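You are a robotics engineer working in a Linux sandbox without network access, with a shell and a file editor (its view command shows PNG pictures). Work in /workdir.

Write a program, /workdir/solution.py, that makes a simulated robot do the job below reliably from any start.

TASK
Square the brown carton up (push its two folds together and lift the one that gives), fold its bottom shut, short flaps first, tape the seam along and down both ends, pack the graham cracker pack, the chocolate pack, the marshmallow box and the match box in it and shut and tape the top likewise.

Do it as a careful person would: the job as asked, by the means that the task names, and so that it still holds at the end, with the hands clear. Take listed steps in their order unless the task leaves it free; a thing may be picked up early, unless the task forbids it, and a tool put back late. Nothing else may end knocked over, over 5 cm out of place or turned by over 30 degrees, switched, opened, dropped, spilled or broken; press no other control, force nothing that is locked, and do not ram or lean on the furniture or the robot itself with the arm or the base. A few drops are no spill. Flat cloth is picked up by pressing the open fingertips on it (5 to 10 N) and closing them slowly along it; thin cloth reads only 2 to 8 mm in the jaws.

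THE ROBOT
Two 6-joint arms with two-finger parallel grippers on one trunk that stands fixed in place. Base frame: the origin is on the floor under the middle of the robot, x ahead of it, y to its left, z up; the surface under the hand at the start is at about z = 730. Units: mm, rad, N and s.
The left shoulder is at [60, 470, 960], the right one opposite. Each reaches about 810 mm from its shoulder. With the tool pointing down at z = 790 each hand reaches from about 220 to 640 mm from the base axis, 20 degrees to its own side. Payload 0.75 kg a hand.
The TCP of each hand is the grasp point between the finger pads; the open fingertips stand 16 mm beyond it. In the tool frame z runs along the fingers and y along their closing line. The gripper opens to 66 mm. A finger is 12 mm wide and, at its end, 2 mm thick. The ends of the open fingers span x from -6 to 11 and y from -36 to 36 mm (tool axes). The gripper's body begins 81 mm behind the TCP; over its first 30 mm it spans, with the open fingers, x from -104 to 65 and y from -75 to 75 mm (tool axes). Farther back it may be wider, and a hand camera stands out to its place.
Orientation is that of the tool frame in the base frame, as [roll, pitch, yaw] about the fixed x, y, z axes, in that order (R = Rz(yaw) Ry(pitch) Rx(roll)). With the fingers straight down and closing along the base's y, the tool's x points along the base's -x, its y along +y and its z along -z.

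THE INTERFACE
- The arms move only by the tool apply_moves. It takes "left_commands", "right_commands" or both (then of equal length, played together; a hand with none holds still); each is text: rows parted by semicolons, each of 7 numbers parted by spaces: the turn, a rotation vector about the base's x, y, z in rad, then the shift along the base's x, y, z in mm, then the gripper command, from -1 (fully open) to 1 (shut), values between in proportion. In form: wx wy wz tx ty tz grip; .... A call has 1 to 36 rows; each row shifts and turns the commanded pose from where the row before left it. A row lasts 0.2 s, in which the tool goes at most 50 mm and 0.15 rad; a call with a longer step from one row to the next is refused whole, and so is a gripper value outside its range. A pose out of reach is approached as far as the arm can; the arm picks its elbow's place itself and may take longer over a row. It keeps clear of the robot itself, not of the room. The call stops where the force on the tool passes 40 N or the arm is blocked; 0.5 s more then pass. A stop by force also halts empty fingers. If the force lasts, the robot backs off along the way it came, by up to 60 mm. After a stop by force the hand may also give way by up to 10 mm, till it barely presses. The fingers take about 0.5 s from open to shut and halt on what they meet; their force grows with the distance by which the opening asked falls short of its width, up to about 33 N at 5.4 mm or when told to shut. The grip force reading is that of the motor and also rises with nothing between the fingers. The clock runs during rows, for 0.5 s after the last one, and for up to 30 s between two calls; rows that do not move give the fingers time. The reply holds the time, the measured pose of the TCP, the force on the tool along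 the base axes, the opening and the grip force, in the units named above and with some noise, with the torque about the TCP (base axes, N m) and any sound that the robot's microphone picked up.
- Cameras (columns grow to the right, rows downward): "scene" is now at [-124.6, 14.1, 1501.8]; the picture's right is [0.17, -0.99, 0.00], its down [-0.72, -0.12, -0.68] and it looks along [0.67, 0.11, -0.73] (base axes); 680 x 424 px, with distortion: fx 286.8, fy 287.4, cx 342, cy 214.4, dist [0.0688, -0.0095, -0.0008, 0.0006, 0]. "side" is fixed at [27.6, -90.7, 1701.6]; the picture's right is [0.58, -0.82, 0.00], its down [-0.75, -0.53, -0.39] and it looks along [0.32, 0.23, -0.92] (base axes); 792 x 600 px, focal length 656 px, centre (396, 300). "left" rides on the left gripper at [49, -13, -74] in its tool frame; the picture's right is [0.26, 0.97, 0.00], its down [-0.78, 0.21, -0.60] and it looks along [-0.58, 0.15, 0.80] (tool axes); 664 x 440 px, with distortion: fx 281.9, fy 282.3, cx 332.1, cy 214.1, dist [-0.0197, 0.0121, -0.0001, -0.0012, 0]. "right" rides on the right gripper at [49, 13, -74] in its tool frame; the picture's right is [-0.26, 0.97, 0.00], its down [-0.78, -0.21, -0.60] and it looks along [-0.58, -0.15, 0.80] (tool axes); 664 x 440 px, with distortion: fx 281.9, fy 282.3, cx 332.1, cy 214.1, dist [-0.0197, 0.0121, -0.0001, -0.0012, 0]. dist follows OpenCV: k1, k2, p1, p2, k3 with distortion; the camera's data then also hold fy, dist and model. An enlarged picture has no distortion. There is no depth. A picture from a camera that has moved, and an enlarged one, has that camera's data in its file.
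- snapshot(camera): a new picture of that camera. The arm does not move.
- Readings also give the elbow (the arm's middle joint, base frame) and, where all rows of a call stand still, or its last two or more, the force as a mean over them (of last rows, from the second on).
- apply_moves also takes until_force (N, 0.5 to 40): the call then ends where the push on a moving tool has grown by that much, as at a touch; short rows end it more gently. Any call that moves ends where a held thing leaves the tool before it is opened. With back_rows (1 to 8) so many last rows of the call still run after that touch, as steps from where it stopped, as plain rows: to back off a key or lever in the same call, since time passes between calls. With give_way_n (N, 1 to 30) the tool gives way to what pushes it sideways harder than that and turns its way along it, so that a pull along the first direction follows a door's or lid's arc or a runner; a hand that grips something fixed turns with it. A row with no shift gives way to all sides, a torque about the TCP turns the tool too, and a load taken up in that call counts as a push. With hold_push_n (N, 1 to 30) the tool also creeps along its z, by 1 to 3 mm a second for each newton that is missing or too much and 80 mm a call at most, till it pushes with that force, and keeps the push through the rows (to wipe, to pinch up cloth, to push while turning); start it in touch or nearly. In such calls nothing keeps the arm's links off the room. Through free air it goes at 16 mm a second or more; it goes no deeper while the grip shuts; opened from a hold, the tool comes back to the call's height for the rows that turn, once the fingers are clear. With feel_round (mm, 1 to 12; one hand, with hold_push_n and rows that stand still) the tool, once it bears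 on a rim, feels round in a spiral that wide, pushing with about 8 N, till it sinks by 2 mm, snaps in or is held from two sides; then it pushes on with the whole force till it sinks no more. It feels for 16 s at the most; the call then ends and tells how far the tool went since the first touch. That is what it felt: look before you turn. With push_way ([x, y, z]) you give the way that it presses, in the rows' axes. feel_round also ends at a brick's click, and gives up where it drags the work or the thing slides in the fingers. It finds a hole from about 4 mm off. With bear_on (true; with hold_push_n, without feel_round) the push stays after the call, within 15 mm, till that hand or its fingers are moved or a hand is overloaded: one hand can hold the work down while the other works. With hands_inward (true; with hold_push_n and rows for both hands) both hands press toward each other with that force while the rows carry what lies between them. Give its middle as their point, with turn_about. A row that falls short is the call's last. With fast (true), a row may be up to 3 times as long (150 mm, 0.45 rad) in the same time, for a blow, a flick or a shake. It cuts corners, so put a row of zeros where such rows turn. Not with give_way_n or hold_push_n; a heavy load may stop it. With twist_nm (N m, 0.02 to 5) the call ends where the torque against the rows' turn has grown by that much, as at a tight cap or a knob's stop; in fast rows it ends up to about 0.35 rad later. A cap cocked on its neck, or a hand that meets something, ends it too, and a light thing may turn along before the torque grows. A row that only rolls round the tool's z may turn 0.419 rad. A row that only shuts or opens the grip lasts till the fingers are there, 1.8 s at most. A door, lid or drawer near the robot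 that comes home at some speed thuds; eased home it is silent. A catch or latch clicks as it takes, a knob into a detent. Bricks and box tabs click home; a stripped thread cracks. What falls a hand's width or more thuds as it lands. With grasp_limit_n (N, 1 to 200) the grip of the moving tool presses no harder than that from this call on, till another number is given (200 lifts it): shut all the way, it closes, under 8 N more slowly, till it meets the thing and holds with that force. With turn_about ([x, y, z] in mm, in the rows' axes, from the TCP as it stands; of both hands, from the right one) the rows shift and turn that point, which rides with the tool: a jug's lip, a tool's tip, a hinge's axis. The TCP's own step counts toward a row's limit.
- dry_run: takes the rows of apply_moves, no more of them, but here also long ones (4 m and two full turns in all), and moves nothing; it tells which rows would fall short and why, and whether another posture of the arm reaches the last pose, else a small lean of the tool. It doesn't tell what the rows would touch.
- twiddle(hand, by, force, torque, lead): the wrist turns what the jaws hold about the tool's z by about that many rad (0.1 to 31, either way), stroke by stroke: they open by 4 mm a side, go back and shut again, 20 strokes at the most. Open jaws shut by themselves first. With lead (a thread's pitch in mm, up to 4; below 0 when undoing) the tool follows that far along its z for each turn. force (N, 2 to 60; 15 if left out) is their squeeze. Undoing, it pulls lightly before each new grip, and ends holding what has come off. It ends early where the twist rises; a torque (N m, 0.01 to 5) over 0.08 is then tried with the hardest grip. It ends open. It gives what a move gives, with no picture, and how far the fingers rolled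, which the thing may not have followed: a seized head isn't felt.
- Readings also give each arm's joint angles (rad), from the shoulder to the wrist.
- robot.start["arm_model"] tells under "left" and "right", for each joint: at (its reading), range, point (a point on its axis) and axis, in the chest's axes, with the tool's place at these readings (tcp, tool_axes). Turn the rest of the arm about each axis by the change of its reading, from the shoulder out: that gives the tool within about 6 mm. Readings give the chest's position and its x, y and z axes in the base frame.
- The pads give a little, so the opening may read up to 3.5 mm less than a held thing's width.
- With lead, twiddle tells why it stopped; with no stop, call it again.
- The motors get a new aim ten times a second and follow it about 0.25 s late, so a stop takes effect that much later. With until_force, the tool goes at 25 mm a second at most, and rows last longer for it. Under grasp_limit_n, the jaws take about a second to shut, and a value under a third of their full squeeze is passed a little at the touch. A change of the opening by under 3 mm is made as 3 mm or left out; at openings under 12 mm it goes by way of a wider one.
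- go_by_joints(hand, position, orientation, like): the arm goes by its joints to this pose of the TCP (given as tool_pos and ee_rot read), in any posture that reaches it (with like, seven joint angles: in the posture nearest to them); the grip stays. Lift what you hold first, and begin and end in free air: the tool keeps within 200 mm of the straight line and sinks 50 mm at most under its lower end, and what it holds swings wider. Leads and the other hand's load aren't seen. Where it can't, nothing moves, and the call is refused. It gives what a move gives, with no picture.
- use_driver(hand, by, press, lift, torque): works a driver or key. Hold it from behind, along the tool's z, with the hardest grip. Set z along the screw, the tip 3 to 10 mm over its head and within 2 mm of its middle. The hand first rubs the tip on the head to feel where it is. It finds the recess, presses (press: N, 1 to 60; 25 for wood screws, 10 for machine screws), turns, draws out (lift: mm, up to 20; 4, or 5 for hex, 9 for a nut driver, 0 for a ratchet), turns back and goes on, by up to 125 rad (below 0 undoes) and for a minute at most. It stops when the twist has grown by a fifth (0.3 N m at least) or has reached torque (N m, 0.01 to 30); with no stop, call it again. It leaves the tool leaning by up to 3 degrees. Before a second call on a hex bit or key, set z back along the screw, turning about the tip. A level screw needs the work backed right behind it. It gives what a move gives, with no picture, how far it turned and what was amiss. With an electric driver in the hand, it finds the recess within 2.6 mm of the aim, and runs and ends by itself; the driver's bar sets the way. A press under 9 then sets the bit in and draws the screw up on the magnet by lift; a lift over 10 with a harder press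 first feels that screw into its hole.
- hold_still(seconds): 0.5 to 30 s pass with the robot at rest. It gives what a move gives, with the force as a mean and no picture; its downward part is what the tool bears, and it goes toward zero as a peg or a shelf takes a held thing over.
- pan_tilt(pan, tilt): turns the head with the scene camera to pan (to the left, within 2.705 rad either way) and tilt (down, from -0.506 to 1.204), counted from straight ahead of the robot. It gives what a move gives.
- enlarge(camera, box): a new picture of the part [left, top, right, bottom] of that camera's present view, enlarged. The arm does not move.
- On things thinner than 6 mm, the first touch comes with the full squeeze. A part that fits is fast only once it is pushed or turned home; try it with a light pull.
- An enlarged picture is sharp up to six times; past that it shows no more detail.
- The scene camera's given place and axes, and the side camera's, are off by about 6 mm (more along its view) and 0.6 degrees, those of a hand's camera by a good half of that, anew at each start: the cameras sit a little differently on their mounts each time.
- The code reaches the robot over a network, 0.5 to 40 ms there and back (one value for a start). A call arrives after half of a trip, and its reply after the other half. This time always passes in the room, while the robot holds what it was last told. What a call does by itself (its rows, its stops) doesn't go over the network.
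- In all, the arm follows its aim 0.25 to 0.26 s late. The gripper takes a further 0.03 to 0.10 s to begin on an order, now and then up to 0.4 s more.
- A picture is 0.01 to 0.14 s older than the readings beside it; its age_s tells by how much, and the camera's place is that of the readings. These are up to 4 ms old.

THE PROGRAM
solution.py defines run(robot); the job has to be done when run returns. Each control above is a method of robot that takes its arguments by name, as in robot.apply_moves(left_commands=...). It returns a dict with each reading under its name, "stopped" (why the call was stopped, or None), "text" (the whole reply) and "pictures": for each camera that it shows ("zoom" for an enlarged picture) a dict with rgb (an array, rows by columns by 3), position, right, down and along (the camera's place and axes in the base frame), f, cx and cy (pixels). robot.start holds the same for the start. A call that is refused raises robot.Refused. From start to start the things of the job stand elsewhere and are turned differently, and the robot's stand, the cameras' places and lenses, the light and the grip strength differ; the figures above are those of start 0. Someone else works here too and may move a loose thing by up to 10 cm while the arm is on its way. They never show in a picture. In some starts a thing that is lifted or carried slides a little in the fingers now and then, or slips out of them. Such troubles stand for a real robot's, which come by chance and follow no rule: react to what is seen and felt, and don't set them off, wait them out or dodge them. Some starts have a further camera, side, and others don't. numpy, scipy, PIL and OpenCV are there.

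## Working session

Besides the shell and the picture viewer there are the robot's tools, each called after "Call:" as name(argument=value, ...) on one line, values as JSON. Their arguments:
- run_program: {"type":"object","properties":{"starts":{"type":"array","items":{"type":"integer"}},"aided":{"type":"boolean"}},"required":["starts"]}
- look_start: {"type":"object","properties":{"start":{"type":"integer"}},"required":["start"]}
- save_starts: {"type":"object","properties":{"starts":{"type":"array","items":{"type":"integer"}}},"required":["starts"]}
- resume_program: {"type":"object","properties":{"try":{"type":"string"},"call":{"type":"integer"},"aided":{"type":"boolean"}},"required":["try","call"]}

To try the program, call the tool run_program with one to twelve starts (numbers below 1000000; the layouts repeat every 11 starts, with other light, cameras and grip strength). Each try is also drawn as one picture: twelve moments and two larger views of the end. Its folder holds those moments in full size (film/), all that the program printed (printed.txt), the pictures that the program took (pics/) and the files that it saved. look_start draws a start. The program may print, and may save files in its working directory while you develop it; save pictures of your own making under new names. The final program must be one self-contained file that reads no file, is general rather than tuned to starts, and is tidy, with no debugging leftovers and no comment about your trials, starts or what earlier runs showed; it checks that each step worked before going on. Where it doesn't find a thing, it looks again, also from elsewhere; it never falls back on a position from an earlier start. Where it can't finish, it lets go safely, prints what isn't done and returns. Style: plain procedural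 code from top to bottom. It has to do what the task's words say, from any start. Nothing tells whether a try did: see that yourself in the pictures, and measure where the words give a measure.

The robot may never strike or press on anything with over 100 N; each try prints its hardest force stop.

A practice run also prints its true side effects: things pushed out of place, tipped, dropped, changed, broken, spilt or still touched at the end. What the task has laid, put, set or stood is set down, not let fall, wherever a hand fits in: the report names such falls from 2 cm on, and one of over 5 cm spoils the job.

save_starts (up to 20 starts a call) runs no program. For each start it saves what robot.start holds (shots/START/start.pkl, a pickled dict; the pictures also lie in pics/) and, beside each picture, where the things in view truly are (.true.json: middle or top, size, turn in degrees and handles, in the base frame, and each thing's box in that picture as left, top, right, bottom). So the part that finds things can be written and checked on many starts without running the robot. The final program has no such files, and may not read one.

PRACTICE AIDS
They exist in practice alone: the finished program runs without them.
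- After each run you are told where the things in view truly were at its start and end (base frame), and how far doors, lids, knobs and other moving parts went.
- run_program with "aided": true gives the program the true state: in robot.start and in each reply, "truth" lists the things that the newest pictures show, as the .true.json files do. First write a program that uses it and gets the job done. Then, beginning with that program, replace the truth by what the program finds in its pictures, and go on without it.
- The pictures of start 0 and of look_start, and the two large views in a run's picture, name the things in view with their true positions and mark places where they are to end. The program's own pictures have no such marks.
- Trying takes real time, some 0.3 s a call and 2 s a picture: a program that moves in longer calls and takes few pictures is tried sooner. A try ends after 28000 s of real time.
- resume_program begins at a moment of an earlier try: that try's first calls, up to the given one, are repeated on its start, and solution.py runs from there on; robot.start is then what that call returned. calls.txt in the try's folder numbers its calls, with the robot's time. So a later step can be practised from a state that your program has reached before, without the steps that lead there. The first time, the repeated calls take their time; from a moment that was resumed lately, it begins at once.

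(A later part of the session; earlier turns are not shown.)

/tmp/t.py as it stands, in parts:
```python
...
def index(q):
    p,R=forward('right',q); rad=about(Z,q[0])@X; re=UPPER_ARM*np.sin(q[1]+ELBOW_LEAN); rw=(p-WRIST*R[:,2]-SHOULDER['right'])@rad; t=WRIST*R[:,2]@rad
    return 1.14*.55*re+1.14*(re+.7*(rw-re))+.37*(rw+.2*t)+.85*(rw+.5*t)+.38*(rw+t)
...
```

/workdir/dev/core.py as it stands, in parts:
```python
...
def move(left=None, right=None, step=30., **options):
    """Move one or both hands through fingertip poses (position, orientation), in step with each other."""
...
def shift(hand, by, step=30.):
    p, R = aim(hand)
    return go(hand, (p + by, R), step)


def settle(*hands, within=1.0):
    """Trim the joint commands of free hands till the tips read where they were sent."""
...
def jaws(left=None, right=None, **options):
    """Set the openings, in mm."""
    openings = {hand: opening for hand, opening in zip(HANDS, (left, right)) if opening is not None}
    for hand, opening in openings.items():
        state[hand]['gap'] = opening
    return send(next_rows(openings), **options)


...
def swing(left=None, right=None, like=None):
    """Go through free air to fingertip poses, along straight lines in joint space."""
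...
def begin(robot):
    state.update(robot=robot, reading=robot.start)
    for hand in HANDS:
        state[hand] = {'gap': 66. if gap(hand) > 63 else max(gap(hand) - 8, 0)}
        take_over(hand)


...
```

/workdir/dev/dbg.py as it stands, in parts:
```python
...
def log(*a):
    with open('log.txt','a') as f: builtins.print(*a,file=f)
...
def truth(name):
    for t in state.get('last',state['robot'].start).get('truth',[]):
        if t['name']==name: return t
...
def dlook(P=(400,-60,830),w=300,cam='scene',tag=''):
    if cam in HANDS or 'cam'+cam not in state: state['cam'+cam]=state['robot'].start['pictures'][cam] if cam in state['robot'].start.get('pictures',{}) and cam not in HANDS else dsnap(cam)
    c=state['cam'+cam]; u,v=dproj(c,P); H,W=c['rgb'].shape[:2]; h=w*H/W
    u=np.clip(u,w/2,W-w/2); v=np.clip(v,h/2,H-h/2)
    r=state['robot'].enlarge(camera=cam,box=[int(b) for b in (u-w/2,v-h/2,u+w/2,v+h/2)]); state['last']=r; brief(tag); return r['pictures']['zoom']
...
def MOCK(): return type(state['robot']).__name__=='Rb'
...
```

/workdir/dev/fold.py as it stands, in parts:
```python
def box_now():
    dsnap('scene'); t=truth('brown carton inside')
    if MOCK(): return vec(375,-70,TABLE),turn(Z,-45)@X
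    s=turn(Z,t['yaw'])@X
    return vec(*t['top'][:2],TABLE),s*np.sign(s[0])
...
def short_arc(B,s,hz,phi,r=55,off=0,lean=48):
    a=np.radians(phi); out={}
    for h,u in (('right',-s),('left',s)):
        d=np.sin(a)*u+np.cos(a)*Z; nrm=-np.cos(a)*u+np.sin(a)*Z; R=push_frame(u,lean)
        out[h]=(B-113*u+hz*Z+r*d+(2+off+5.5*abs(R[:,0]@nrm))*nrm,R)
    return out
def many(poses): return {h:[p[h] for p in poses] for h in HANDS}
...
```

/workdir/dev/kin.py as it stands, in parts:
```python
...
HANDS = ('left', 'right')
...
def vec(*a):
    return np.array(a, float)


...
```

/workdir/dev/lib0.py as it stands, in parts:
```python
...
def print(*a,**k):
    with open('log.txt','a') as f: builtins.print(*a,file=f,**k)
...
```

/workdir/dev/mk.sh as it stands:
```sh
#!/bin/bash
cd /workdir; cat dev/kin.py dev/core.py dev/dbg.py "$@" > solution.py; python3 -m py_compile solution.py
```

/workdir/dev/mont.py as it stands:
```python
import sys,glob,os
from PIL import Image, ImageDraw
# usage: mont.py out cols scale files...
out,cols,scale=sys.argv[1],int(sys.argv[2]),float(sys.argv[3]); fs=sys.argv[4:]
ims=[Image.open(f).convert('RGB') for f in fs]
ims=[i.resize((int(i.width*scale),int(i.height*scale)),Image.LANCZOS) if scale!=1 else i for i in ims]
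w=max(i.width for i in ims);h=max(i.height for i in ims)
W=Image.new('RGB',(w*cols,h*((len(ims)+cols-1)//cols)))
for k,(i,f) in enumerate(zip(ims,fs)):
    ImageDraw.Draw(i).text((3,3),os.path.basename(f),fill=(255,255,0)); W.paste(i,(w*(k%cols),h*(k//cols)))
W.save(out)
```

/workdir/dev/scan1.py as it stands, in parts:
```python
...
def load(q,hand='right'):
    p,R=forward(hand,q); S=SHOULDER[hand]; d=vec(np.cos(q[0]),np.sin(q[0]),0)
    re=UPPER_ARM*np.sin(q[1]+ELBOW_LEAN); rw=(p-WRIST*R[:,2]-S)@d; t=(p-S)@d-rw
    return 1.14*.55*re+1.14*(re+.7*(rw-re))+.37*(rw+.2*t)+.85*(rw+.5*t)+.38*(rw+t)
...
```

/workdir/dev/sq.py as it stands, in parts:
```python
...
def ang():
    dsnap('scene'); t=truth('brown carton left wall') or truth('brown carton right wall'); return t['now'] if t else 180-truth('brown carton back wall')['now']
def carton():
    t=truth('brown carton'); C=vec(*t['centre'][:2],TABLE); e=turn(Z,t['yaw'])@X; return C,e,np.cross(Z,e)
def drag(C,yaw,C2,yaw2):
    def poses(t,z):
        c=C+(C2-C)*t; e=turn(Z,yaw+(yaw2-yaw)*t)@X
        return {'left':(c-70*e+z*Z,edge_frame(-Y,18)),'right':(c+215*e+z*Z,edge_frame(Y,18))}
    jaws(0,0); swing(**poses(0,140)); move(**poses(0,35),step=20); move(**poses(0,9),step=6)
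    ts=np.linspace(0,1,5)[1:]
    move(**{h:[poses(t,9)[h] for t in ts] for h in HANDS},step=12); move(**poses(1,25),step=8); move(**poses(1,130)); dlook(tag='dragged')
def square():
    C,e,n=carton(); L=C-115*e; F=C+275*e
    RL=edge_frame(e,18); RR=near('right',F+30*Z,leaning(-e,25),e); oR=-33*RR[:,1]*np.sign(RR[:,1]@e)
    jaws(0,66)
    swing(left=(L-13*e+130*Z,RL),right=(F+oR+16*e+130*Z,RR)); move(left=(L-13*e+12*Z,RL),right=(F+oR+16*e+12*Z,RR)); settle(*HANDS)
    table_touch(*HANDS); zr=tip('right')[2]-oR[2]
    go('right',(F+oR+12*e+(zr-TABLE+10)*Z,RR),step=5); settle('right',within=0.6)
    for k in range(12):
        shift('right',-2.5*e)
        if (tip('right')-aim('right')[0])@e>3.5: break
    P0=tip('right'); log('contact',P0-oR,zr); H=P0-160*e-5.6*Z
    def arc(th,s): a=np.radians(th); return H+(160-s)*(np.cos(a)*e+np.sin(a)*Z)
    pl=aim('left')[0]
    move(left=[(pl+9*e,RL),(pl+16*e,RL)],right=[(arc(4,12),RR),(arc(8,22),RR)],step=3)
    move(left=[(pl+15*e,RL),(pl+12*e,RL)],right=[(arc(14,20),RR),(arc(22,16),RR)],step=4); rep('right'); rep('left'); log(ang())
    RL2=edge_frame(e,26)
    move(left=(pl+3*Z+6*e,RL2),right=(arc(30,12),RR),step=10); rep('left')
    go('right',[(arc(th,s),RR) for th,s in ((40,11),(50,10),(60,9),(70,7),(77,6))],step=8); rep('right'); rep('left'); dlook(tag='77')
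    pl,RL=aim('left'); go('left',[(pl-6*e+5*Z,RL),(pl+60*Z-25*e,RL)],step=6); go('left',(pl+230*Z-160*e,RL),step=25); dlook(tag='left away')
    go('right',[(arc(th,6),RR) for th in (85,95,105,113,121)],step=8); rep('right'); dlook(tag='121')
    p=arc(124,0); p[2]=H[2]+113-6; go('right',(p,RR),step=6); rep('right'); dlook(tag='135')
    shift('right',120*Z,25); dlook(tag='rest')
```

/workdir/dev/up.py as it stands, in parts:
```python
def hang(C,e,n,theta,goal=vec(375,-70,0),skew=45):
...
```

View /workdir/pics/m.png

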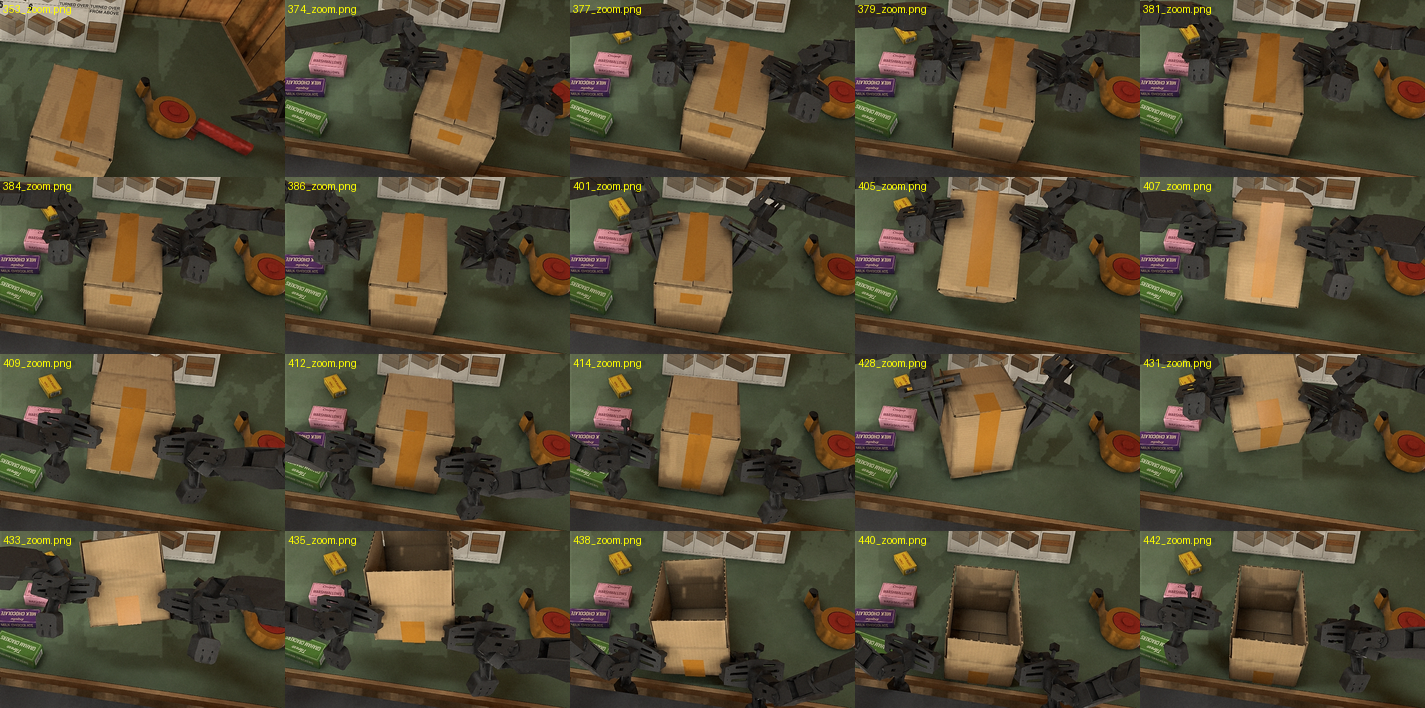

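```bash
cd /workdir
tail -2 runs/079_start10/calls.txt | cut -c1-100; cat dev/lay.py | head -30
```

```text
387 556.1 s apply_moves
388 556.1 s enlarge
import json,glob,numpy as np,cv2
im=np.full((3*330,4*500,3),255,np.uint8)
def rect(c,size,yaw):
    a=np.radians(yaw); R=np.array([[np.cos(a),-np.sin(a)],[np.sin(a),np.cos(a)]])
    return np.array([c[:2]+R@(np.array(s)*size[:2]/2) for s in((1,1),(1,-1),(-1,-1),(-1,1))])
for st in range(11):
    T={}
    for f in glob.glob(f'shots/{st}/pics/*.true.json'):
        for t in json.load(open(f))['things']: T[t['name']]=t
    if 'red tape gun' not in T: T['red tape gun']=dict(centre=[474,-416,759],yaw=10,size=[307,125,58])
    o=np.array([(st%4)*500+230,(st//4)*330+350]); px=lambda P:(o+np.c_[-P[:,1],-P[:,0]]*0.42).astype(np.int32)
    for n,t in T.items():
        if 'size' not in t or 'inside' in n: continue
        c=np.array(t['centre']); s=np.array(t['size'])
        if n=='brown carton':
            a=np.radians(t['yaw']); c=c[:2]+80*np.array([np.cos(a),np.sin(a)]); s=np.array([390,260])
            print(st,t['centre'],t['yaw'],'gun',T['red tape gun']['centre'],T['red tape gun']['yaw'])
        cv2.polylines(im,[px(rect(c,s,t['yaw']))],True,(0,0,200) if 'gun' in n else (0,0,0),1); cv2.putText(im,n[:3],tuple(px(c[None,:2])[0]-[10,0]),0,.4,(200,0,0))
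    cv2.polylines(im,[px(rect(np.array([375,-70]),np.array([230,160]),0))],True,(0,180,0),1)
    cv2.polylines(im,[px(np.array([[200,500],[200,-600]]))],False,(180,180,180),1); cv2.putText(im,str(st),tuple(o+[-200,-280]),0,.7,(0,0,0))
cv2.imwrite('pics/lay.png',im)
```

View /workdir/pics/lay.png

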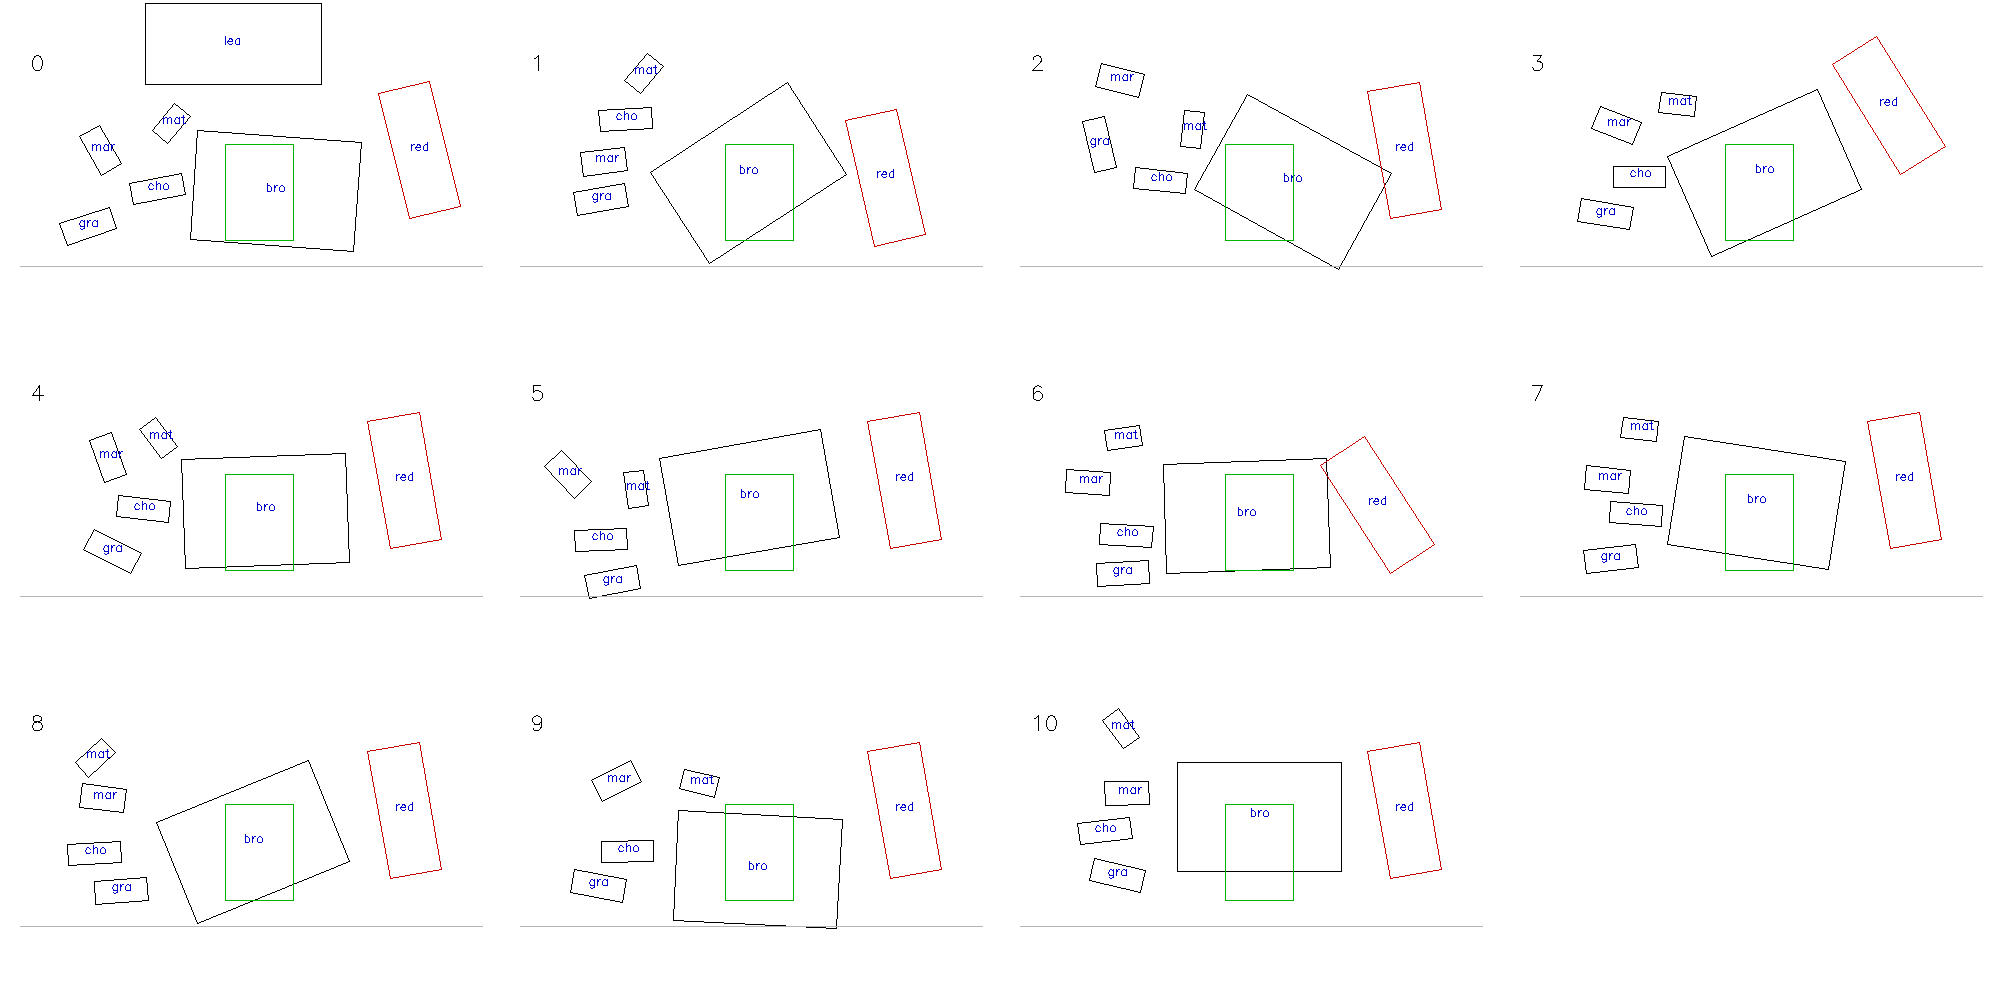

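```bash
cd /workdir; cat > dev/e36.py <<'E'
def run(robot):
    begin(robot); C,e,n=carton(); yaw=truth('brown carton')['yaw']
    drag(C,yaw,vec(385,-10,730),-90)
    if MOCK(): truth('brown carton').update(centre=[385,-10,732],yaw=-90)
    square2()
    th=ang() if not MOCK() else 90; C,e,n=carton(); log('rest',th)
    hang(C,e,n,th)
    B,s=box_now(); log(B,s); L=lambda tag='': dlook((400,-70,900),240,tag=tag); A=lambda *a,**k: short_arc(B,s,178,*a,**k)
    jaws(0,0); swing(**{h:(p+50*Z,R) for h,(p,R) in A(0,off=14).items()}); move(**A(0,off=12)); settle(*HANDS)
    move(**many([A(ph) for ph in (0,15,30,45)]+[A(60,r=45,lean=32)]+[A(ph,r=42,lean=32 if ph<140 else 25) for ph in (75,90,105,120,135,150,165)]),step=8); L('bent')
    robot.hold_still(seconds=12)
    move(**many([A(ph,r=42,lean=32) for ph in (140,120,100,80,60)]),step=10); L('held')
E
python3 - <<'E'
s=open('/workdir/dev/sq.py').read()
a=s[s.index('def square():'):].replace('def square():','def square2():').replace("shift('right',120*Z,25)","state['robot'].hold_still(seconds=9); shift('right',120*Z,25)")
open('/workdir/dev/sq2.py','w').write(a)
E
dev/mk.sh dev/sq.py dev/sq2.py dev/up.py dev/fold.py dev/e36.py; for s in 1 6 8 4; do python3 -W ignore dev/mock.py $s 2>&1 | tail -1; done
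```

```text
mock ok 63 calls 108.5 s
mock ok 63 calls 107.9 s
mock ok 63 calls 107.5 s
mock ok 63 calls 107.1 s
```

Call:
run_program(starts=[1,6,8,4], aided=true)

```text
start 1: the program crashed; ended at 80 s after 64 calls; force stops 1, the hardest at 40 N; side effects: none; picture: runs/080_start1/film.png
truly, at the start (base frame, mm): brown carton middle [377.0, 23.0, 732.0], turned -57.0 degrees; graham cracker pack middle [358.0, 307.0, 750.0], turned 100.0 degrees; brown carton inside top [339.0, -1.0, 813.0], turned -57.0 degrees; chocolate pack middle [549.0, 248.0, 743.0], turned -86.0 degrees; marshmallow box middle [448.0, 300.0, 751.0], turned -83.0 degrees; match box middle [658.0, 205.0, 743.0], turned 140.0 degrees; brown carton left bottom flap middle [284.0, 5.0, 738.0], turned to 0.0 degrees (shut 90.0, open 0.0); brown carton front bottom flap middle [300.0, -26.0, 732.0], turned to 0.0 degrees (shut 90.0, open 0.0); brown carton left wall middle [358.0, 53.0, 738.0], turned to 2.0 degrees (shut 90.0, open 0.0); brown carton back bottom flap middle [387.0, -161.0, 741.0], turned to 0.0 degrees (shut 90.0, open 0.0); brown carton back wall middle [463.0, -111.0, 741.0], turned to 178.0 degrees (shut 90.0, open 0.0); brown carton left top flap middle [431.0, 100.0, 738.0], turned to 0.0 degrees (shut 90.0, open 0.0); brown carton front top flap middle [453.0, 73.0, 732.0], turned to 0.0 degrees (shut 90.0, open 0.0); brown carton back top flap middle [540.0, -62.0, 741.0], turned to 0.0 degrees (shut 90.0, open 0.0); red tape gun middle [410.0, -370.0, 759.0], turned 13.0 degrees
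truly, at the end (base frame, mm): brown carton middle [446.0, -3.0, 732.0], turned -99.0 degrees; graham cracker pack middle [358.0, 307.0, 750.0], turned 100.0 degrees; brown carton inside top [402.0, 4.0, 813.0], turned -99.0 degrees; chocolate pack middle [549.0, 248.0, 743.0], turned -86.0 degrees; marshmallow box middle [448.0, 300.0, 751.0], turned -83.0 degrees; match box middle [658.0, 205.0, 743.0], turned 140.0 degrees; brown carton left wall middle [452.0, 31.0, 738.0], turned to 2.0 degrees (shut 90.0, open 0.0); brown carton left top flap middle [538.0, 18.0, 738.0], turned to 0.0 degrees (shut 90.0, open 0.0); brown carton left bottom flap middle [365.0, 45.0, 738.0], turned to 0.2 degrees (shut 90.0, open 0.0); brown carton front top flap middle [536.0, -18.0, 732.0], turned to 0.0 degrees (shut 90.0, open 0.0); brown carton front bottom flap middle [356.0, 11.0, 732.0], turned to 0.0 degrees (shut 90.0, open 0.0); brown carton back wall middle [421.0, -161.0, 741.0], turned to 178.0 degrees (shut 90.0, open 0.0); brown carton back top flap middle [511.0, -176.0, 741.0], turned to 0.0 degrees (shut 90.0, open 0.0); brown carton back bottom flap middle [330.0, -147.0, 741.0], turned to 0.0 degrees (shut 90.0, open 0.0); brown carton right bottom flap middle [329.0, -182.0, 735.0], turned to -0.0 degrees (shut 90.0, open 0.0); leaflet middle [783.0, -111.0, 863.0], turned -94.0 degrees
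truly, parts that move: brown carton left bottom flap turns from 90 (shut) to 0 (open) degrees: 0 at the start, 0 to 0.2 on the way, 0.2 at the end; brown carton front bottom flap turns from 90 (shut) to 0 (open) degrees: 0 at the start, 0 to 0 on the way, 0 at the end; brown carton left wall turns from 90 (shut) to 0 (open) degrees: 2 at the start, 2 to 2 on the way, 2 at the end; brown carton back bottom flap turns from 90 (shut) to 0 (open) degrees: 0 at the start, 0 to 0 on the way, 0 at the end; brown carton back wall turns from 90 (shut) to 0 (open) degrees: 178 at the start, 178 to 178 on the way, 178 at the end; brown carton left top flap turns from 90 (shut) to 0 (open) degrees: 0 at the start, 0 to 0 on the way, 0 at the end; brown carton front top flap turns from 90 (shut) to 0 (open) degrees: 0 at the start, 0 to 0 on the way, 0 at the end; brown carton back top flap turns from 90 (shut) to 0 (open) degrees: 0 at the start, 0 to 0 on the way, 0 at the end
Traceback (most recent call last):
  File "solution.py", line 562, in run
    hang(C,e,n,th)
    ~~~~^^^^^^^^^^
  File "solution.py", line 494, in hang
    _,st,first,T=best
    ^^^^^^^^^^^^
TypeError: cannot unpack non-iterable NoneType object

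start 6: the program crashed; ended at 74 s after 57 calls; force stops 1, the hardest at 40 N; side effects: none; picture: runs/080_start6/film.png
truly, at the start (base frame, mm): brown carton middle [388.0, 40.0, 732.0], turned -88.0 degrees; graham cracker pack middle [253.0, 255.0, 750.0], turned -87.0 degrees; brown carton inside top [344.0, 39.0, 813.0], turned -88.0 degrees; chocolate pack middle [344.0, 247.0, 743.0], turned -94.0 degrees; marshmallow box middle [470.0, 338.0, 751.0], turned -94.0 degrees; match box middle [576.0, 254.0, 743.0], turned 98.0 degrees; brown carton back bottom flap middle [302.0, -122.0, 741.0], turned to 0.0 degrees (shut 90.0, open 0.0); brown carton front bottom flap middle [297.0, 38.0, 732.0], turned to 0.0 degrees (shut 90.0, open 0.0); brown carton left bottom flap middle [300.0, 73.0, 738.0], turned to 0.0 degrees (shut 90.0, open 0.0); brown carton back wall middle [393.0, -120.0, 741.0], turned to 178.0 degrees (shut 90.0, open 0.0); brown carton left wall middle [387.0, 75.0, 738.0], turned to 2.0 degrees (shut 90.0, open 0.0); brown carton back top flap middle [484.0, -117.0, 741.0], turned to 0.0 degrees (shut 90.0, open 0.0); brown carton front top flap middle [480.0, 43.0, 732.0], turned to 0.0 degrees (shut 90.0, open 0.0); brown carton left top flap middle [475.0, 78.0, 738.0], turned to 0.0 degrees (shut 90.0, open 0.0); red tape gun middle [417.0, -351.0, 759.0], turned 33.0 degrees
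truly, at the end (base frame, mm): brown carton middle [388.0, -5.0, 732.0], turned -89.0 degrees; graham cracker pack middle [253.0, 255.0, 750.0], turned -87.0 degrees; brown carton inside top [343.0, -6.0, 813.0], turned -89.0 degrees; chocolate pack middle [344.0, 247.0, 743.0], turned -94.0 degrees; marshmallow box middle [470.0, 338.0, 751.0], turned -94.0 degrees; match box middle [576.0, 254.0, 743.0], turned 98.0 degrees; brown carton left wall middle [387.0, 30.0, 738.0], turned to 2.0 degrees (shut 90.0, open 0.0); brown carton left bottom flap middle [300.0, 28.0, 738.0], turned to 0.0 degrees (shut 90.0, open 0.0); brown carton left top flap middle [474.0, 32.0, 738.0], turned to 0.0 degrees (shut 90.0, open 0.0); brown carton front bottom flap middle [296.0, -7.0, 732.0], turned to 0.0 degrees (shut 90.0, open 0.0); brown carton front top flap middle [479.0, -3.0, 732.0], turned to 0.0 degrees (shut 90.0, open 0.0); brown carton back wall middle [391.0, -165.0, 741.0], turned to 178.0 degrees (shut 90.0, open 0.0); brown carton back bottom flap middle [299.0, -167.0, 741.0], turned to 0.0 degrees (shut 90.0, open 0.0); brown carton back top flap middle [482.0, -163.0, 741.0], turned to 0.0 degrees (shut 90.0, open 0.0); leaflet middle [698.0, -171.0, 863.0], turned -89.0 degrees
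truly, parts that move: brown carton back bottom flap turns from 90 (shut) to 0 (open) degrees: 0 at the start, 0 to 0 on the way, 0 at the end; brown carton front bottom flap turns from 90 (shut) to 0 (open) degrees: 0 at the start, 0 to 0 on the way, 0 at the end; brown carton left bottom flap turns from 90 (shut) to 0 (open) degrees: 0 at the start, 0 to 0 on the way, 0 at the end; brown carton back wall turns from 90 (shut) to 0 (open) degrees: 178 at the start, 178 to 178 on the way, 178 at the end; brown carton left wall turns from 90 (shut) to 0 (open) degrees: 2 at the start, 2 to 2 on the way, 2 at the end; brown carton back top flap turns from 90 (shut) to 0 (open) degrees: 0 at the start, 0 to 0 on the way, 0 at the end; brown carton front top flap turns from 90 (shut) to 0 (open) degrees: 0 at the start, 0 to 0 on the way, 0 at the end; brown carton left top flap turns from 90 (shut) to 0 (open) degrees: 0 at the start, 0 to 0 on the way, 0 at the end
Traceback (most recent call last):
  File "solution.py", line 562, in run
    hang(C,e,n,th)
    ~~~~^^^^^^^^^^
  File "solution.py", line 494, in hang
    _,st,first,T=best
    ^^^^^^^^^^^^
TypeError: cannot unpack non-iterable NoneType object

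start 8: the program crashed; ended at 72 s after 55 calls; force stops 0; side effects: none; picture: runs/080_start8/film.png
truly, at the start (base frame, mm): brown carton middle [370.0, 19.0, 732.0], turned -68.0 degrees; graham cracker pack middle [284.0, 259.0, 750.0], turned -86.0 degrees; brown carton inside top [329.0, 2.0, 813.0], turned -68.0 degrees; chocolate pack middle [372.0, 323.0, 743.0], turned -87.0 degrees; marshmallow box middle [504.0, 303.0, 751.0], turned -97.0 degrees; match box middle [601.0, 321.0, 743.0], turned -47.0 degrees; brown carton left bottom flap middle [276.0, 18.0, 738.0], turned to 0.0 degrees (shut 90.0, open 0.0); brown carton front bottom flap middle [286.0, -16.0, 732.0], turned to 0.0 degrees (shut 90.0, open 0.0); brown carton left top flap middle [438.0, 85.0, 738.0], turned to 0.0 degrees (shut 90.0, open 0.0); brown carton left wall middle [357.0, 51.0, 738.0], turned to 2.0 degrees (shut 90.0, open 0.0); brown carton back bottom flap middle [347.0, -164.0, 741.0], turned to 0.0 degrees (shut 90.0, open 0.0); brown carton back wall middle [431.0, -129.0, 741.0], turned to 178.0 degrees (shut 90.0, open 0.0); brown carton front top flap middle [455.0, 54.0, 732.0], turned to 0.0 degrees (shut 90.0, open 0.0); brown carton back top flap middle [516.0, -94.0, 741.0], turned to 0.0 degrees (shut 90.0, open 0.0)
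truly, at the end (base frame, mm): brown carton middle [393.0, 58.0, 732.0], turned -88.0 degrees; graham cracker pack middle [284.0, 259.0, 750.0], turned -86.0 degrees; brown carton inside top [348.0, 56.0, 813.0], turned -88.0 degrees; chocolate pack middle [372.0, 323.0, 743.0], turned -87.0 degrees; marshmallow box middle [504.0, 303.0, 751.0], turned -97.0 degrees; match box middle [601.0, 321.0, 743.0], turned -47.0 degrees; brown carton back wall middle [398.0, -91.0, 793.0], turned to 158.9 degrees (shut 90.0, open 0.0); brown carton back bottom flap middle [307.0, -95.0, 793.0], turned to 0.0 degrees (shut 90.0, open 0.0); brown carton back top flap middle [489.0, -88.0, 793.0], turned to 0.0 degrees (shut 90.0, open 0.0); brown carton left wall middle [391.0, 99.0, 764.0], turned to 21.1 degrees (shut 90.0, open 0.0); brown carton left bottom flap middle [304.0, 96.0, 764.0], turned to -0.0 degrees (shut 90.0, open 0.0); brown carton left top flap middle [479.0, 102.0, 764.0], turned to -0.0 degrees (shut 90.0, open 0.0); brown carton right bottom flap middle [312.0, -136.0, 761.0], turned to -0.0 degrees (shut 90.0, open 0.0); brown carton front bottom flap middle [302.0, 54.0, 732.0], turned to 0.0 degrees (shut 90.0, open 0.0); brown carton front top flap middle [484.0, 61.0, 732.0], turned to -0.0 degrees (shut 90.0, open 0.0); leaflet middle [756.0, -81.0, 863.0], turned -103.0 degrees
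truly, parts that move: brown carton left bottom flap turns from 90 (shut) to 0 (open) degrees: 0 at the start, 0 to 0 on the way, -0 at the end; brown carton front bottom flap turns from 90 (shut) to 0 (open) degrees: 0 at the start, 0 to 0 on the way, 0 at the end; brown carton left top flap turns from 90 (shut) to 0 (open) degrees: 0 at the start, 0 to 0 on the way, -0 at the end; brown carton left wall turns from 90 (shut) to 0 (open) degrees: 2 at the start, 2 to 76.1 on the way, 21.1 at the end; brown carton back bottom flap turns from 90 (shut) to 0 (open) degrees: 0 at the start, 0 to 0 on the way, 0 at the end; brown carton back wall turns from 90 (shut) to 0 (open) degrees: 178 at the start, 103.9 to 178 on the way, 158.9 at the end; brown carton front top flap turns from 90 (shut) to 0 (open) degrees: 0 at the start, 0 to 0 on the way, -0 at the end; brown carton back top flap turns from 90 (shut) to 0 (open) degrees: 0 at the start, 0 to 0 on the way, 0 at the end
Traceback (most recent call last):
  File "solution.py", line 562, in run
    hang(C,e,n,th)
    ~~~~^^^^^^^^^^
  File "solution.py", line 494, in hang
    _,st,first,T=best
    ^^^^^^^^^^^^
TypeError: cannot unpack non-iterable NoneType object

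start 4: the program crashed; ended at 74 s after 58 calls; force stops 1, the hardest at 40 N; side effects: none; picture: runs/080_start4/film.png
truly, at the start (base frame, mm): brown carton middle [400.0, -4.0, 732.0], turned -88.0 degrees; graham cracker pack middle [306.0, 280.0, 750.0], turned -117.0 degrees; brown carton inside top [355.0, -5.0, 813.0], turned -88.0 degrees; chocolate pack middle [407.0, 206.0, 743.0], turned -97.0 degrees; marshmallow box middle [530.0, 290.0, 751.0], turned 20.0 degrees; match box middle [576.0, 170.0, 743.0], turned 37.0 degrees; brown carton left bottom flap middle [311.0, 28.0, 738.0], turned to 0.0 degrees (shut 90.0, open 0.0); brown carton front bottom flap middle [309.0, -7.0, 732.0], turned to 0.0 degrees (shut 90.0, open 0.0); brown carton left wall middle [399.0, 31.0, 738.0], turned to 2.0 degrees (shut 90.0, open 0.0); brown carton back bottom flap middle [315.0, -167.0, 741.0], turned to 0.0 degrees (shut 90.0, open 0.0); brown carton back wall middle [406.0, -163.0, 741.0], turned to 178.0 degrees (shut 90.0, open 0.0); brown carton left top flap middle [486.0, 35.0, 738.0], turned to 0.0 degrees (shut 90.0, open 0.0); brown carton front top flap middle [491.0, 0.0, 732.0], turned to 0.0 degrees (shut 90.0, open 0.0); brown carton back top flap middle [498.0, -160.0, 741.0], turned to 0.0 degrees (shut 90.0, open 0.0)
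truly, at the end (base frame, mm): brown carton middle [399.0, -22.0, 732.0], turned -90.0 degrees; graham cracker pack middle [306.0, 280.0, 750.0], turned -117.0 degrees; brown carton inside top [354.0, -22.0, 813.0], turned -90.0 degrees; chocolate pack middle [407.0, 206.0, 743.0], turned -96.0 degrees; marshmallow box middle [530.0, 290.0, 751.0], turned 20.0 degrees; match box middle [576.0, 170.0, 743.0], turned 37.0 degrees; brown carton left wall middle [398.0, 13.0, 738.0], turned to 2.0 degrees (shut 90.0, open 0.0); brown carton left bottom flap middle [311.0, 13.0, 738.0], turned to 0.0 degrees (shut 90.0, open 0.0); brown carton left top flap middle [486.0, 14.0, 738.0], turned to 0.0 degrees (shut 90.0, open 0.0); brown carton front bottom flap middle [307.0, -22.0, 732.0], turned to 0.0 degrees (shut 90.0, open 0.0); brown carton front top flap middle [490.0, -21.0, 732.0], turned to 0.0 degrees (shut 90.0, open 0.0); brown carton back wall middle [400.0, -182.0, 741.0], turned to 178.0 degrees (shut 90.0, open 0.0); brown carton back bottom flap middle [308.0, -182.0, 741.0], turned to 0.0 degrees (shut 90.0, open 0.0); brown carton back top flap middle [491.0, -181.0, 741.0], turned to 0.0 degrees (shut 90.0, open 0.0); brown carton right bottom flap middle [312.0, -217.0, 735.0], turned to -0.0 degrees (shut 90.0, open 0.0); leaflet middle [798.0, -82.0, 863.0], turned -92.0 degrees
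truly, parts that move: brown carton left bottom flap turns from 90 (shut) to 0 (open) degrees: 0 at the start, 0 to 0 on the way, 0 at the end; brown carton front bottom flap turns from 90 (shut) to 0 (open) degrees: 0 at the start, 0 to 0 on the way, 0 at the end; brown carton left wall turns from 90 (shut) to 0 (open) degrees: 2 at the start, 2 to 4.2 on the way, 2 at the end; brown carton back bottom flap turns from 90 (shut) to 0 (open) degrees: 0 at the start, 0 to 0 on the way, 0 at the end; brown carton back wall turns from 90 (shut) to 0 (open) degrees: 178 at the start, 175.8 to 178 on the way, 178 at the end; brown carton left top flap turns from 90 (shut) to 0 (open) degrees: 0 at the start, 0 to 0 on the way, 0 at the end; brown carton front top flap turns from 90 (shut) to 0 (open) degrees: 0 at the start, 0 to 0 on the way, 0 at the end; brown carton back top flap turns from 90 (shut) to 0 (open) degrees: 0 at the start, 0 to 0 on the way, 0 at the end
Traceback (most recent call last):
  File "solution.py", line 562, in run
    hang(C,e,n,th)
    ~~~~^^^^^^^^^^
  File "solution.py", line 494, in hang
    _,st,first,T=best
    ^^^^^^^^^^^^
TypeError: cannot unpack non-iterable NoneType object
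```

```bash
cd /workdir; for s in 1 6 8 4; do echo "== $s"; cut -c1-150 runs/080_start$s/log.txt | head -16; done; python3 dev/mont.py pics/m.png 4 0.5 $(for s in 1 6 8 4; do ls runs/080_start$s/film/* | sed -n '4p;6p;7p;8p'; done)
```

```text
== 1
   T dragged C[448, 2, 732] yaw-100 tilt0 lw=2 gun[410, -370, 759] yaw13 tilt0
   STOP stopped in row 1 (right hand): the force on the tool passed its limit at 40 N (the readings are from after the stop); the commanded pose is no
contact [ 404.3 -251.1  743.1] 732.8753434231489
 r tip[ 414.6 -194.1  805.4] err[ 0.6  1.5 -0. ] F[-0.2 -0.5 -3.9] gap66.1 
 l tip[469.8 117.2 729.3] err[ 3.4 -0.2  5.4] F[ 3.6 -2.4 -1.7] gap0.0 
2.0
 l tip[469.8 122.2 730.2] err[ 2.4 -1.2  3.4] F[ 4.8 -3.8 -2. ] gap0.0 
 r tip[431.  -98.3 898.8] err[-0.2 -0.  -2.7] F[-3.7 -3.3 -0.3] gap66.1 
 l tip[469.6 122.6 730.8] err[ 2.2 -0.8  4. ] F[ 2.6 -2.2 -1.3] gap0.0 
   T 77 C[446, -3, 732] yaw-99 tilt0 lw=2 gun[421, -388, 759] yaw5 tilt0
   T left away C[446, -3, 732] yaw-99 tilt0 lw=2 gun[421, -388, 759] yaw5 tilt0
 r tip[450.3  13.9 881.3] err[-0.7 -0.1 -2.2] F[-5.9 -5.1 -0.7] gap66.1 
   T 121 C[446, -3, 732] yaw-99 tilt0 lw=2
 r tip[452.1  23.9 857.2] err[-0.6 -0.1 -1.3] F[-4.7 -5.3  0.4] gap66.1 
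   T 135 C[446, -3, 732] yaw-99 tilt0 lw=2
   T rest C[446, -3, 732] yaw-99 tilt0 lw=2
== 6
   T dragged C[388, 0, 732] yaw-89 tilt0 lw=2 gun[417, -355, 759] yaw32 tilt0
   STOP stopped in row 4 (right hand): the force on the tool passed its limit at 40 N (the readings are from after the stop); the commanded pose is no
contact [ 395.  -257.4  770.5] 760.609087387448
 r tip[ 393.1 -200.3  831.2] err[-1.   0.8 -1.6] F[ 0.7  0.  -4.1] gap65.8 
 l tip[383.6 117.7 731.6] err[ 0.9 -2.3  2.1] F[ 4.7 -4.5 -2.4] gap0.0 
2.0
 l tip[384.6 124.4 734.2] err[ 2.  -1.5  1.8] F[ 4.9 -2.9 -2.4] gap0.0 
 r tip[ 389.6 -103.2  926.9] err[-2.7 -1.  -2. ] F[-4.7 -4.3 -1.2] gap65.8 
 l tip[383.5 125.4 734. ] err[ 0.9 -0.5  1.6] F[ 3.7 -2.4 -2.2] gap0.0 
   T 77 C[388, -5, 732] yaw-89 tilt0 lw=2 gun[426, -369, 759] yaw26 tilt0
   T left away C[388, -5, 732] yaw-89 tilt0 lw=2 gun[426, -369, 759] yaw26 tilt0
 r tip[387.2  11.5 908.5] err[-3.1 -0.3 -2.4] F[-4.9 -6.4 -0.8] gap65.8 
   T 121 C[388, -5, 732] yaw-89 tilt0 lw=2 gun[426, -369, 759] yaw26 tilt0
 r tip[388.5  23.1 884.8] err[-1.7  1.2 -1. ] F[-4.3 -6.   0.1] gap65.8 
   T 135 C[388, -5, 732] yaw-89 tilt0 lw=2 gun[426, -369, 759] yaw26 tilt0
   T rest C[388, -5, 732] yaw-89 tilt0 lw=2
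== 8
   T dragged C[395, -5, 732] yaw-90 tilt0 lw=2 gun[414, -388, 759] yaw-8 tilt0
contact [ 395.6 -281.4  741.2] 732.6021770705216
 r tip[ 402.5 -241.4  800.1] err[  6.9 -16.4  -3.4] F[  0.1 -16.6  -0.1] gap66.0 
 l tip[404.5 120.5 731.7] err[9.5 9.5 5.7] F[ 1.8 11.8  5.3] gap0.0 
18.6
 l tip[403.3 122.6 731.8] err[8.3 5.6 2.8] F[5.9 5.2 0.4] gap0.0 
 r tip[ 399.6 -128.4  904.7] err[ 3.9 -2.3  5.1] F[-3.8 -7.3  7.4] gap66.0 
 l tip[402.4 123.4 731.9] err[7.4 6.4 2.9] F[ 4.6  3.9 -2.1] gap0.0 
   T 77 C[400, -3, 733] yaw-89 tilt1 lw=76
   T left away C[393, 58, 732] yaw-88 tilt0 lw=21 gun[419, -389, 759] yaw-10 tilt0
 r tip[394.4 -12.6 880.9] err[-1.2 -0.5 -0.7] F[-3.8 -4.3  0.6] gap66.0 
   T 121 C[393, 58, 732] yaw-88 tilt0 lw=21
 r tip[394.5  -0.8 856.2] err[-1.1  1.2 -0.4] F[-4.6 -4.5  0.9] gap66.0 
   T 135 C[393, 58, 732] yaw-88 tilt0 lw=21
   T rest C[393, 58, 732] yaw-88 tilt0 lw=21
rest 21.1
== 4
   T dragged C[395, -7, 732] yaw-91 tilt0 lw=2 gun[535, -439, 759] yaw-3 tilt0
contact [ 391.4 -282.5  742.7] 732.882654216341
   STOP stopped in row 9 (left hand): the force on the tool passed its limit at 40 N (the readings are from after the stop); the commanded pose is now
 r tip[ 392.8 -225.   806.5] err[0.4 1.2 1.5] F[-0.6  0.  -3.8] gap65.5 
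 l tip[400.7 106.4 729.3] err[ 3.7 -2.6  5.3] F[ 4.9 -5.  -1.1] gap0.0 
2.0
 l tip[400.9 112.9 730.8] err[ 3.7 -2.   3.8] F[ 3.9 -3.1 -3.4] gap0.0 
 r tip[ 393.5 -126.7  897.6] err[-0.7  0.6 -3.5] F[-4.  -3.4  0.6] gap65.5 
 l tip[400.4 113.3 730.8] err[ 3.3 -1.6  3.8] F[ 2.2 -3.1 -2.1] gap0.0 
   T 77 C[399, -22, 732] yaw-90 tilt0 lw=2 gun[535, -439, 759] yaw-3 tilt0
   T left away C[399, -22, 732] yaw-90 tilt0 lw=2 gun[535, -439, 759] yaw-3 tilt0
 r tip[397.  -13.4 881. ] err[ 0.9 -0.1 -2.1] F[-3.6 -5.2 -0.6] gap65.5 
   T 121 C[399, -22, 732] yaw-90 tilt0 lw=2
 r tip[396.5  -2.1 857.3] err[ 0.2  1.1 -0.8] F[-4.4 -4.8  0.7] gap65.5 
   T 135 C[399, -22, 732] yaw-90 tilt0 lw=2
   T rest C[399, -22, 732] yaw-90 tilt0 lw=2
```

View /workdir/pics/m.png

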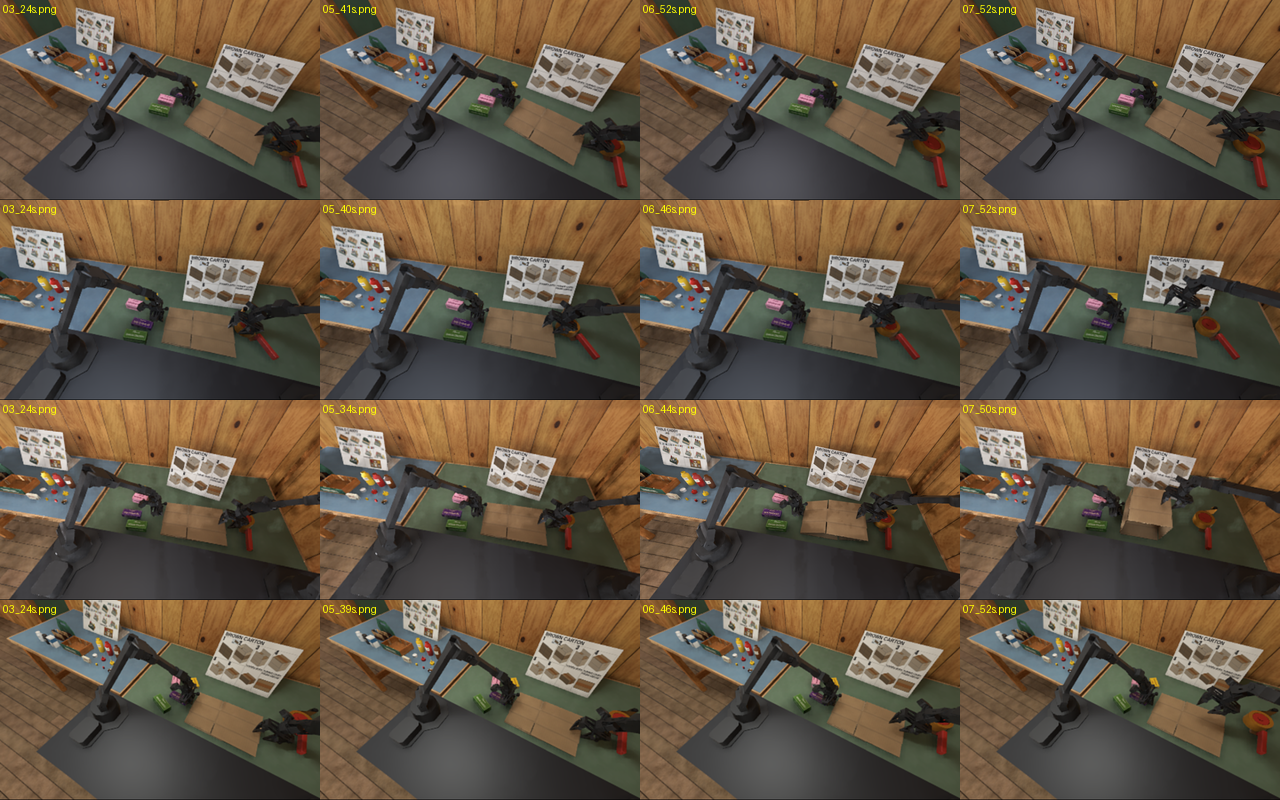

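```bash
cd /workdir
python3 - <<'E'
import json,glob,pickle
for f in sorted(glob.glob('shots/10/pics/*.true.json')):
    d=json.load(open(f)); print(f,[k for k in d],[(t['name'][-14:],t.get('box')) for t in d['things']][:5])
s=pickle.load(open('shots/10/start.pkl','rb')); print([k for k in s]); print({k:(v if k!='rgb' else v.shape) for k,v in s['pictures']['left'].items()})
E
ls runs/080_start8 runs/080_start8/pics | head -30; cat dev/fit1.py | head -12
```

```text
shots/10/pics/000_left.true.json ['time_s', 'things'] [('brown carton', [-10, 7, 181, 135]), ('m cracker pack', [240, -14, 376, 62]), (' carton inside', None), ('chocolate pack', [266, 77, 366, 132]), ('arshmallow box', [227, 129, 305, 189])]
shots/10/pics/000_right.true.json ['time_s', 'things'] [('brown carton', [349, 67, 504, 114]), ('m cracker pack', None), (' carton inside', None), ('chocolate pack', [610, 14, 680, 94]), ('arshmallow box', [557, 99, 677, 131])]
shots/10/pics/000_scene.true.json ['time_s', 'things'] [('brown carton', None), ('m cracker pack', [258, 259, 307, 296]), (' carton inside', None), ('chocolate pack', [262, 240, 305, 258]), ('arshmallow box', [289, 217, 324, 240])]
shots/10/pics/000_side.true.json ['time_s', 'things'] [('brown carton', [313, 324, 460, 390]), ('m cracker pack', [309, 418, 448, 539]), (' carton inside', None), ('chocolate pack', [210, 407, 327, 515]), ('arshmallow box', [183, 350, 291, 445])]
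['stopped', 'text', 't', 'left_tool_pos', 'left_ee_rot', 'left_contact_force', 'left_ft_torque', 'left_finger_gap', 'left_grasp_force', 'left_joint angles', 'left_elbow', 'right_tool_pos', 'right_ee_rot', 'right_contact_force', 'right_ft_torque', 'right_finger_gap', 'right_grasp_force', 'right_joint angles', 'right_elbow', 'chest position', 'chest axes', 'head pan, tilt', 'pictures', 'arm_model']
{'position': array([ 305. ,  256.3, 1125.9]), 'right': array([-0.2544,  0.967 ,  0.0049]), 'down': array([0.7795, 0.2021, 0.5929]), 'along': array([ 0.5724,  0.1546, -0.8053]), 'f': 281.9, 'cx': 332.1, 'cy': 214.1, 'fy': 282.3, 'dist': array([-0.0197,  0.0121, -0.0001, -0.0012,  0.    ]), 'model': 'radial', 'age_s': 0.022, 'rgb': (440, 664, 3)}
runs/080_start8:
calls.txt
film
film.png
log.txt
pics
printed.txt
solution.py

runs/080_start8/pics:
000_left.json
000_left.png
000_right.json
000_right.png
000_scene.json
000_scene.png
000_side.json
000_side.png
012_zoom.json
012_zoom.png
048_scene.json
048_scene.png
052_zoom.json
052_zoom.png
056_zoom.json
056_zoom.png
058_zoom.json
058_zoom.png
061_zoom.json
061_zoom.png
exec(open('/workdir/dev/lib0.py').read().split('import builtins')[0])
from scipy.optimize import least_squares
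from PIL import ImageDraw
np.set_printoptions(precision=2)
W=Image.new('RGB',(6*260,6*150),'white'); d=ImageDraw.Draw(W); row=0
for s in (0,5,8):
    D,M=pickle.load(open(f'runs/012_start{s}/ident.pkl','rb')); S['model']=M
    for h in('left','right'):
        X=[x for x in D if x[0]==h]
        qc=np.array([x[1] for x in X]);qm=np.array([x[2] for x in X]); e=(qc-qm); dq=np.diff(qm,axis=0)
        Js=[];tau=[];Rs=[]
        for x in X:
```

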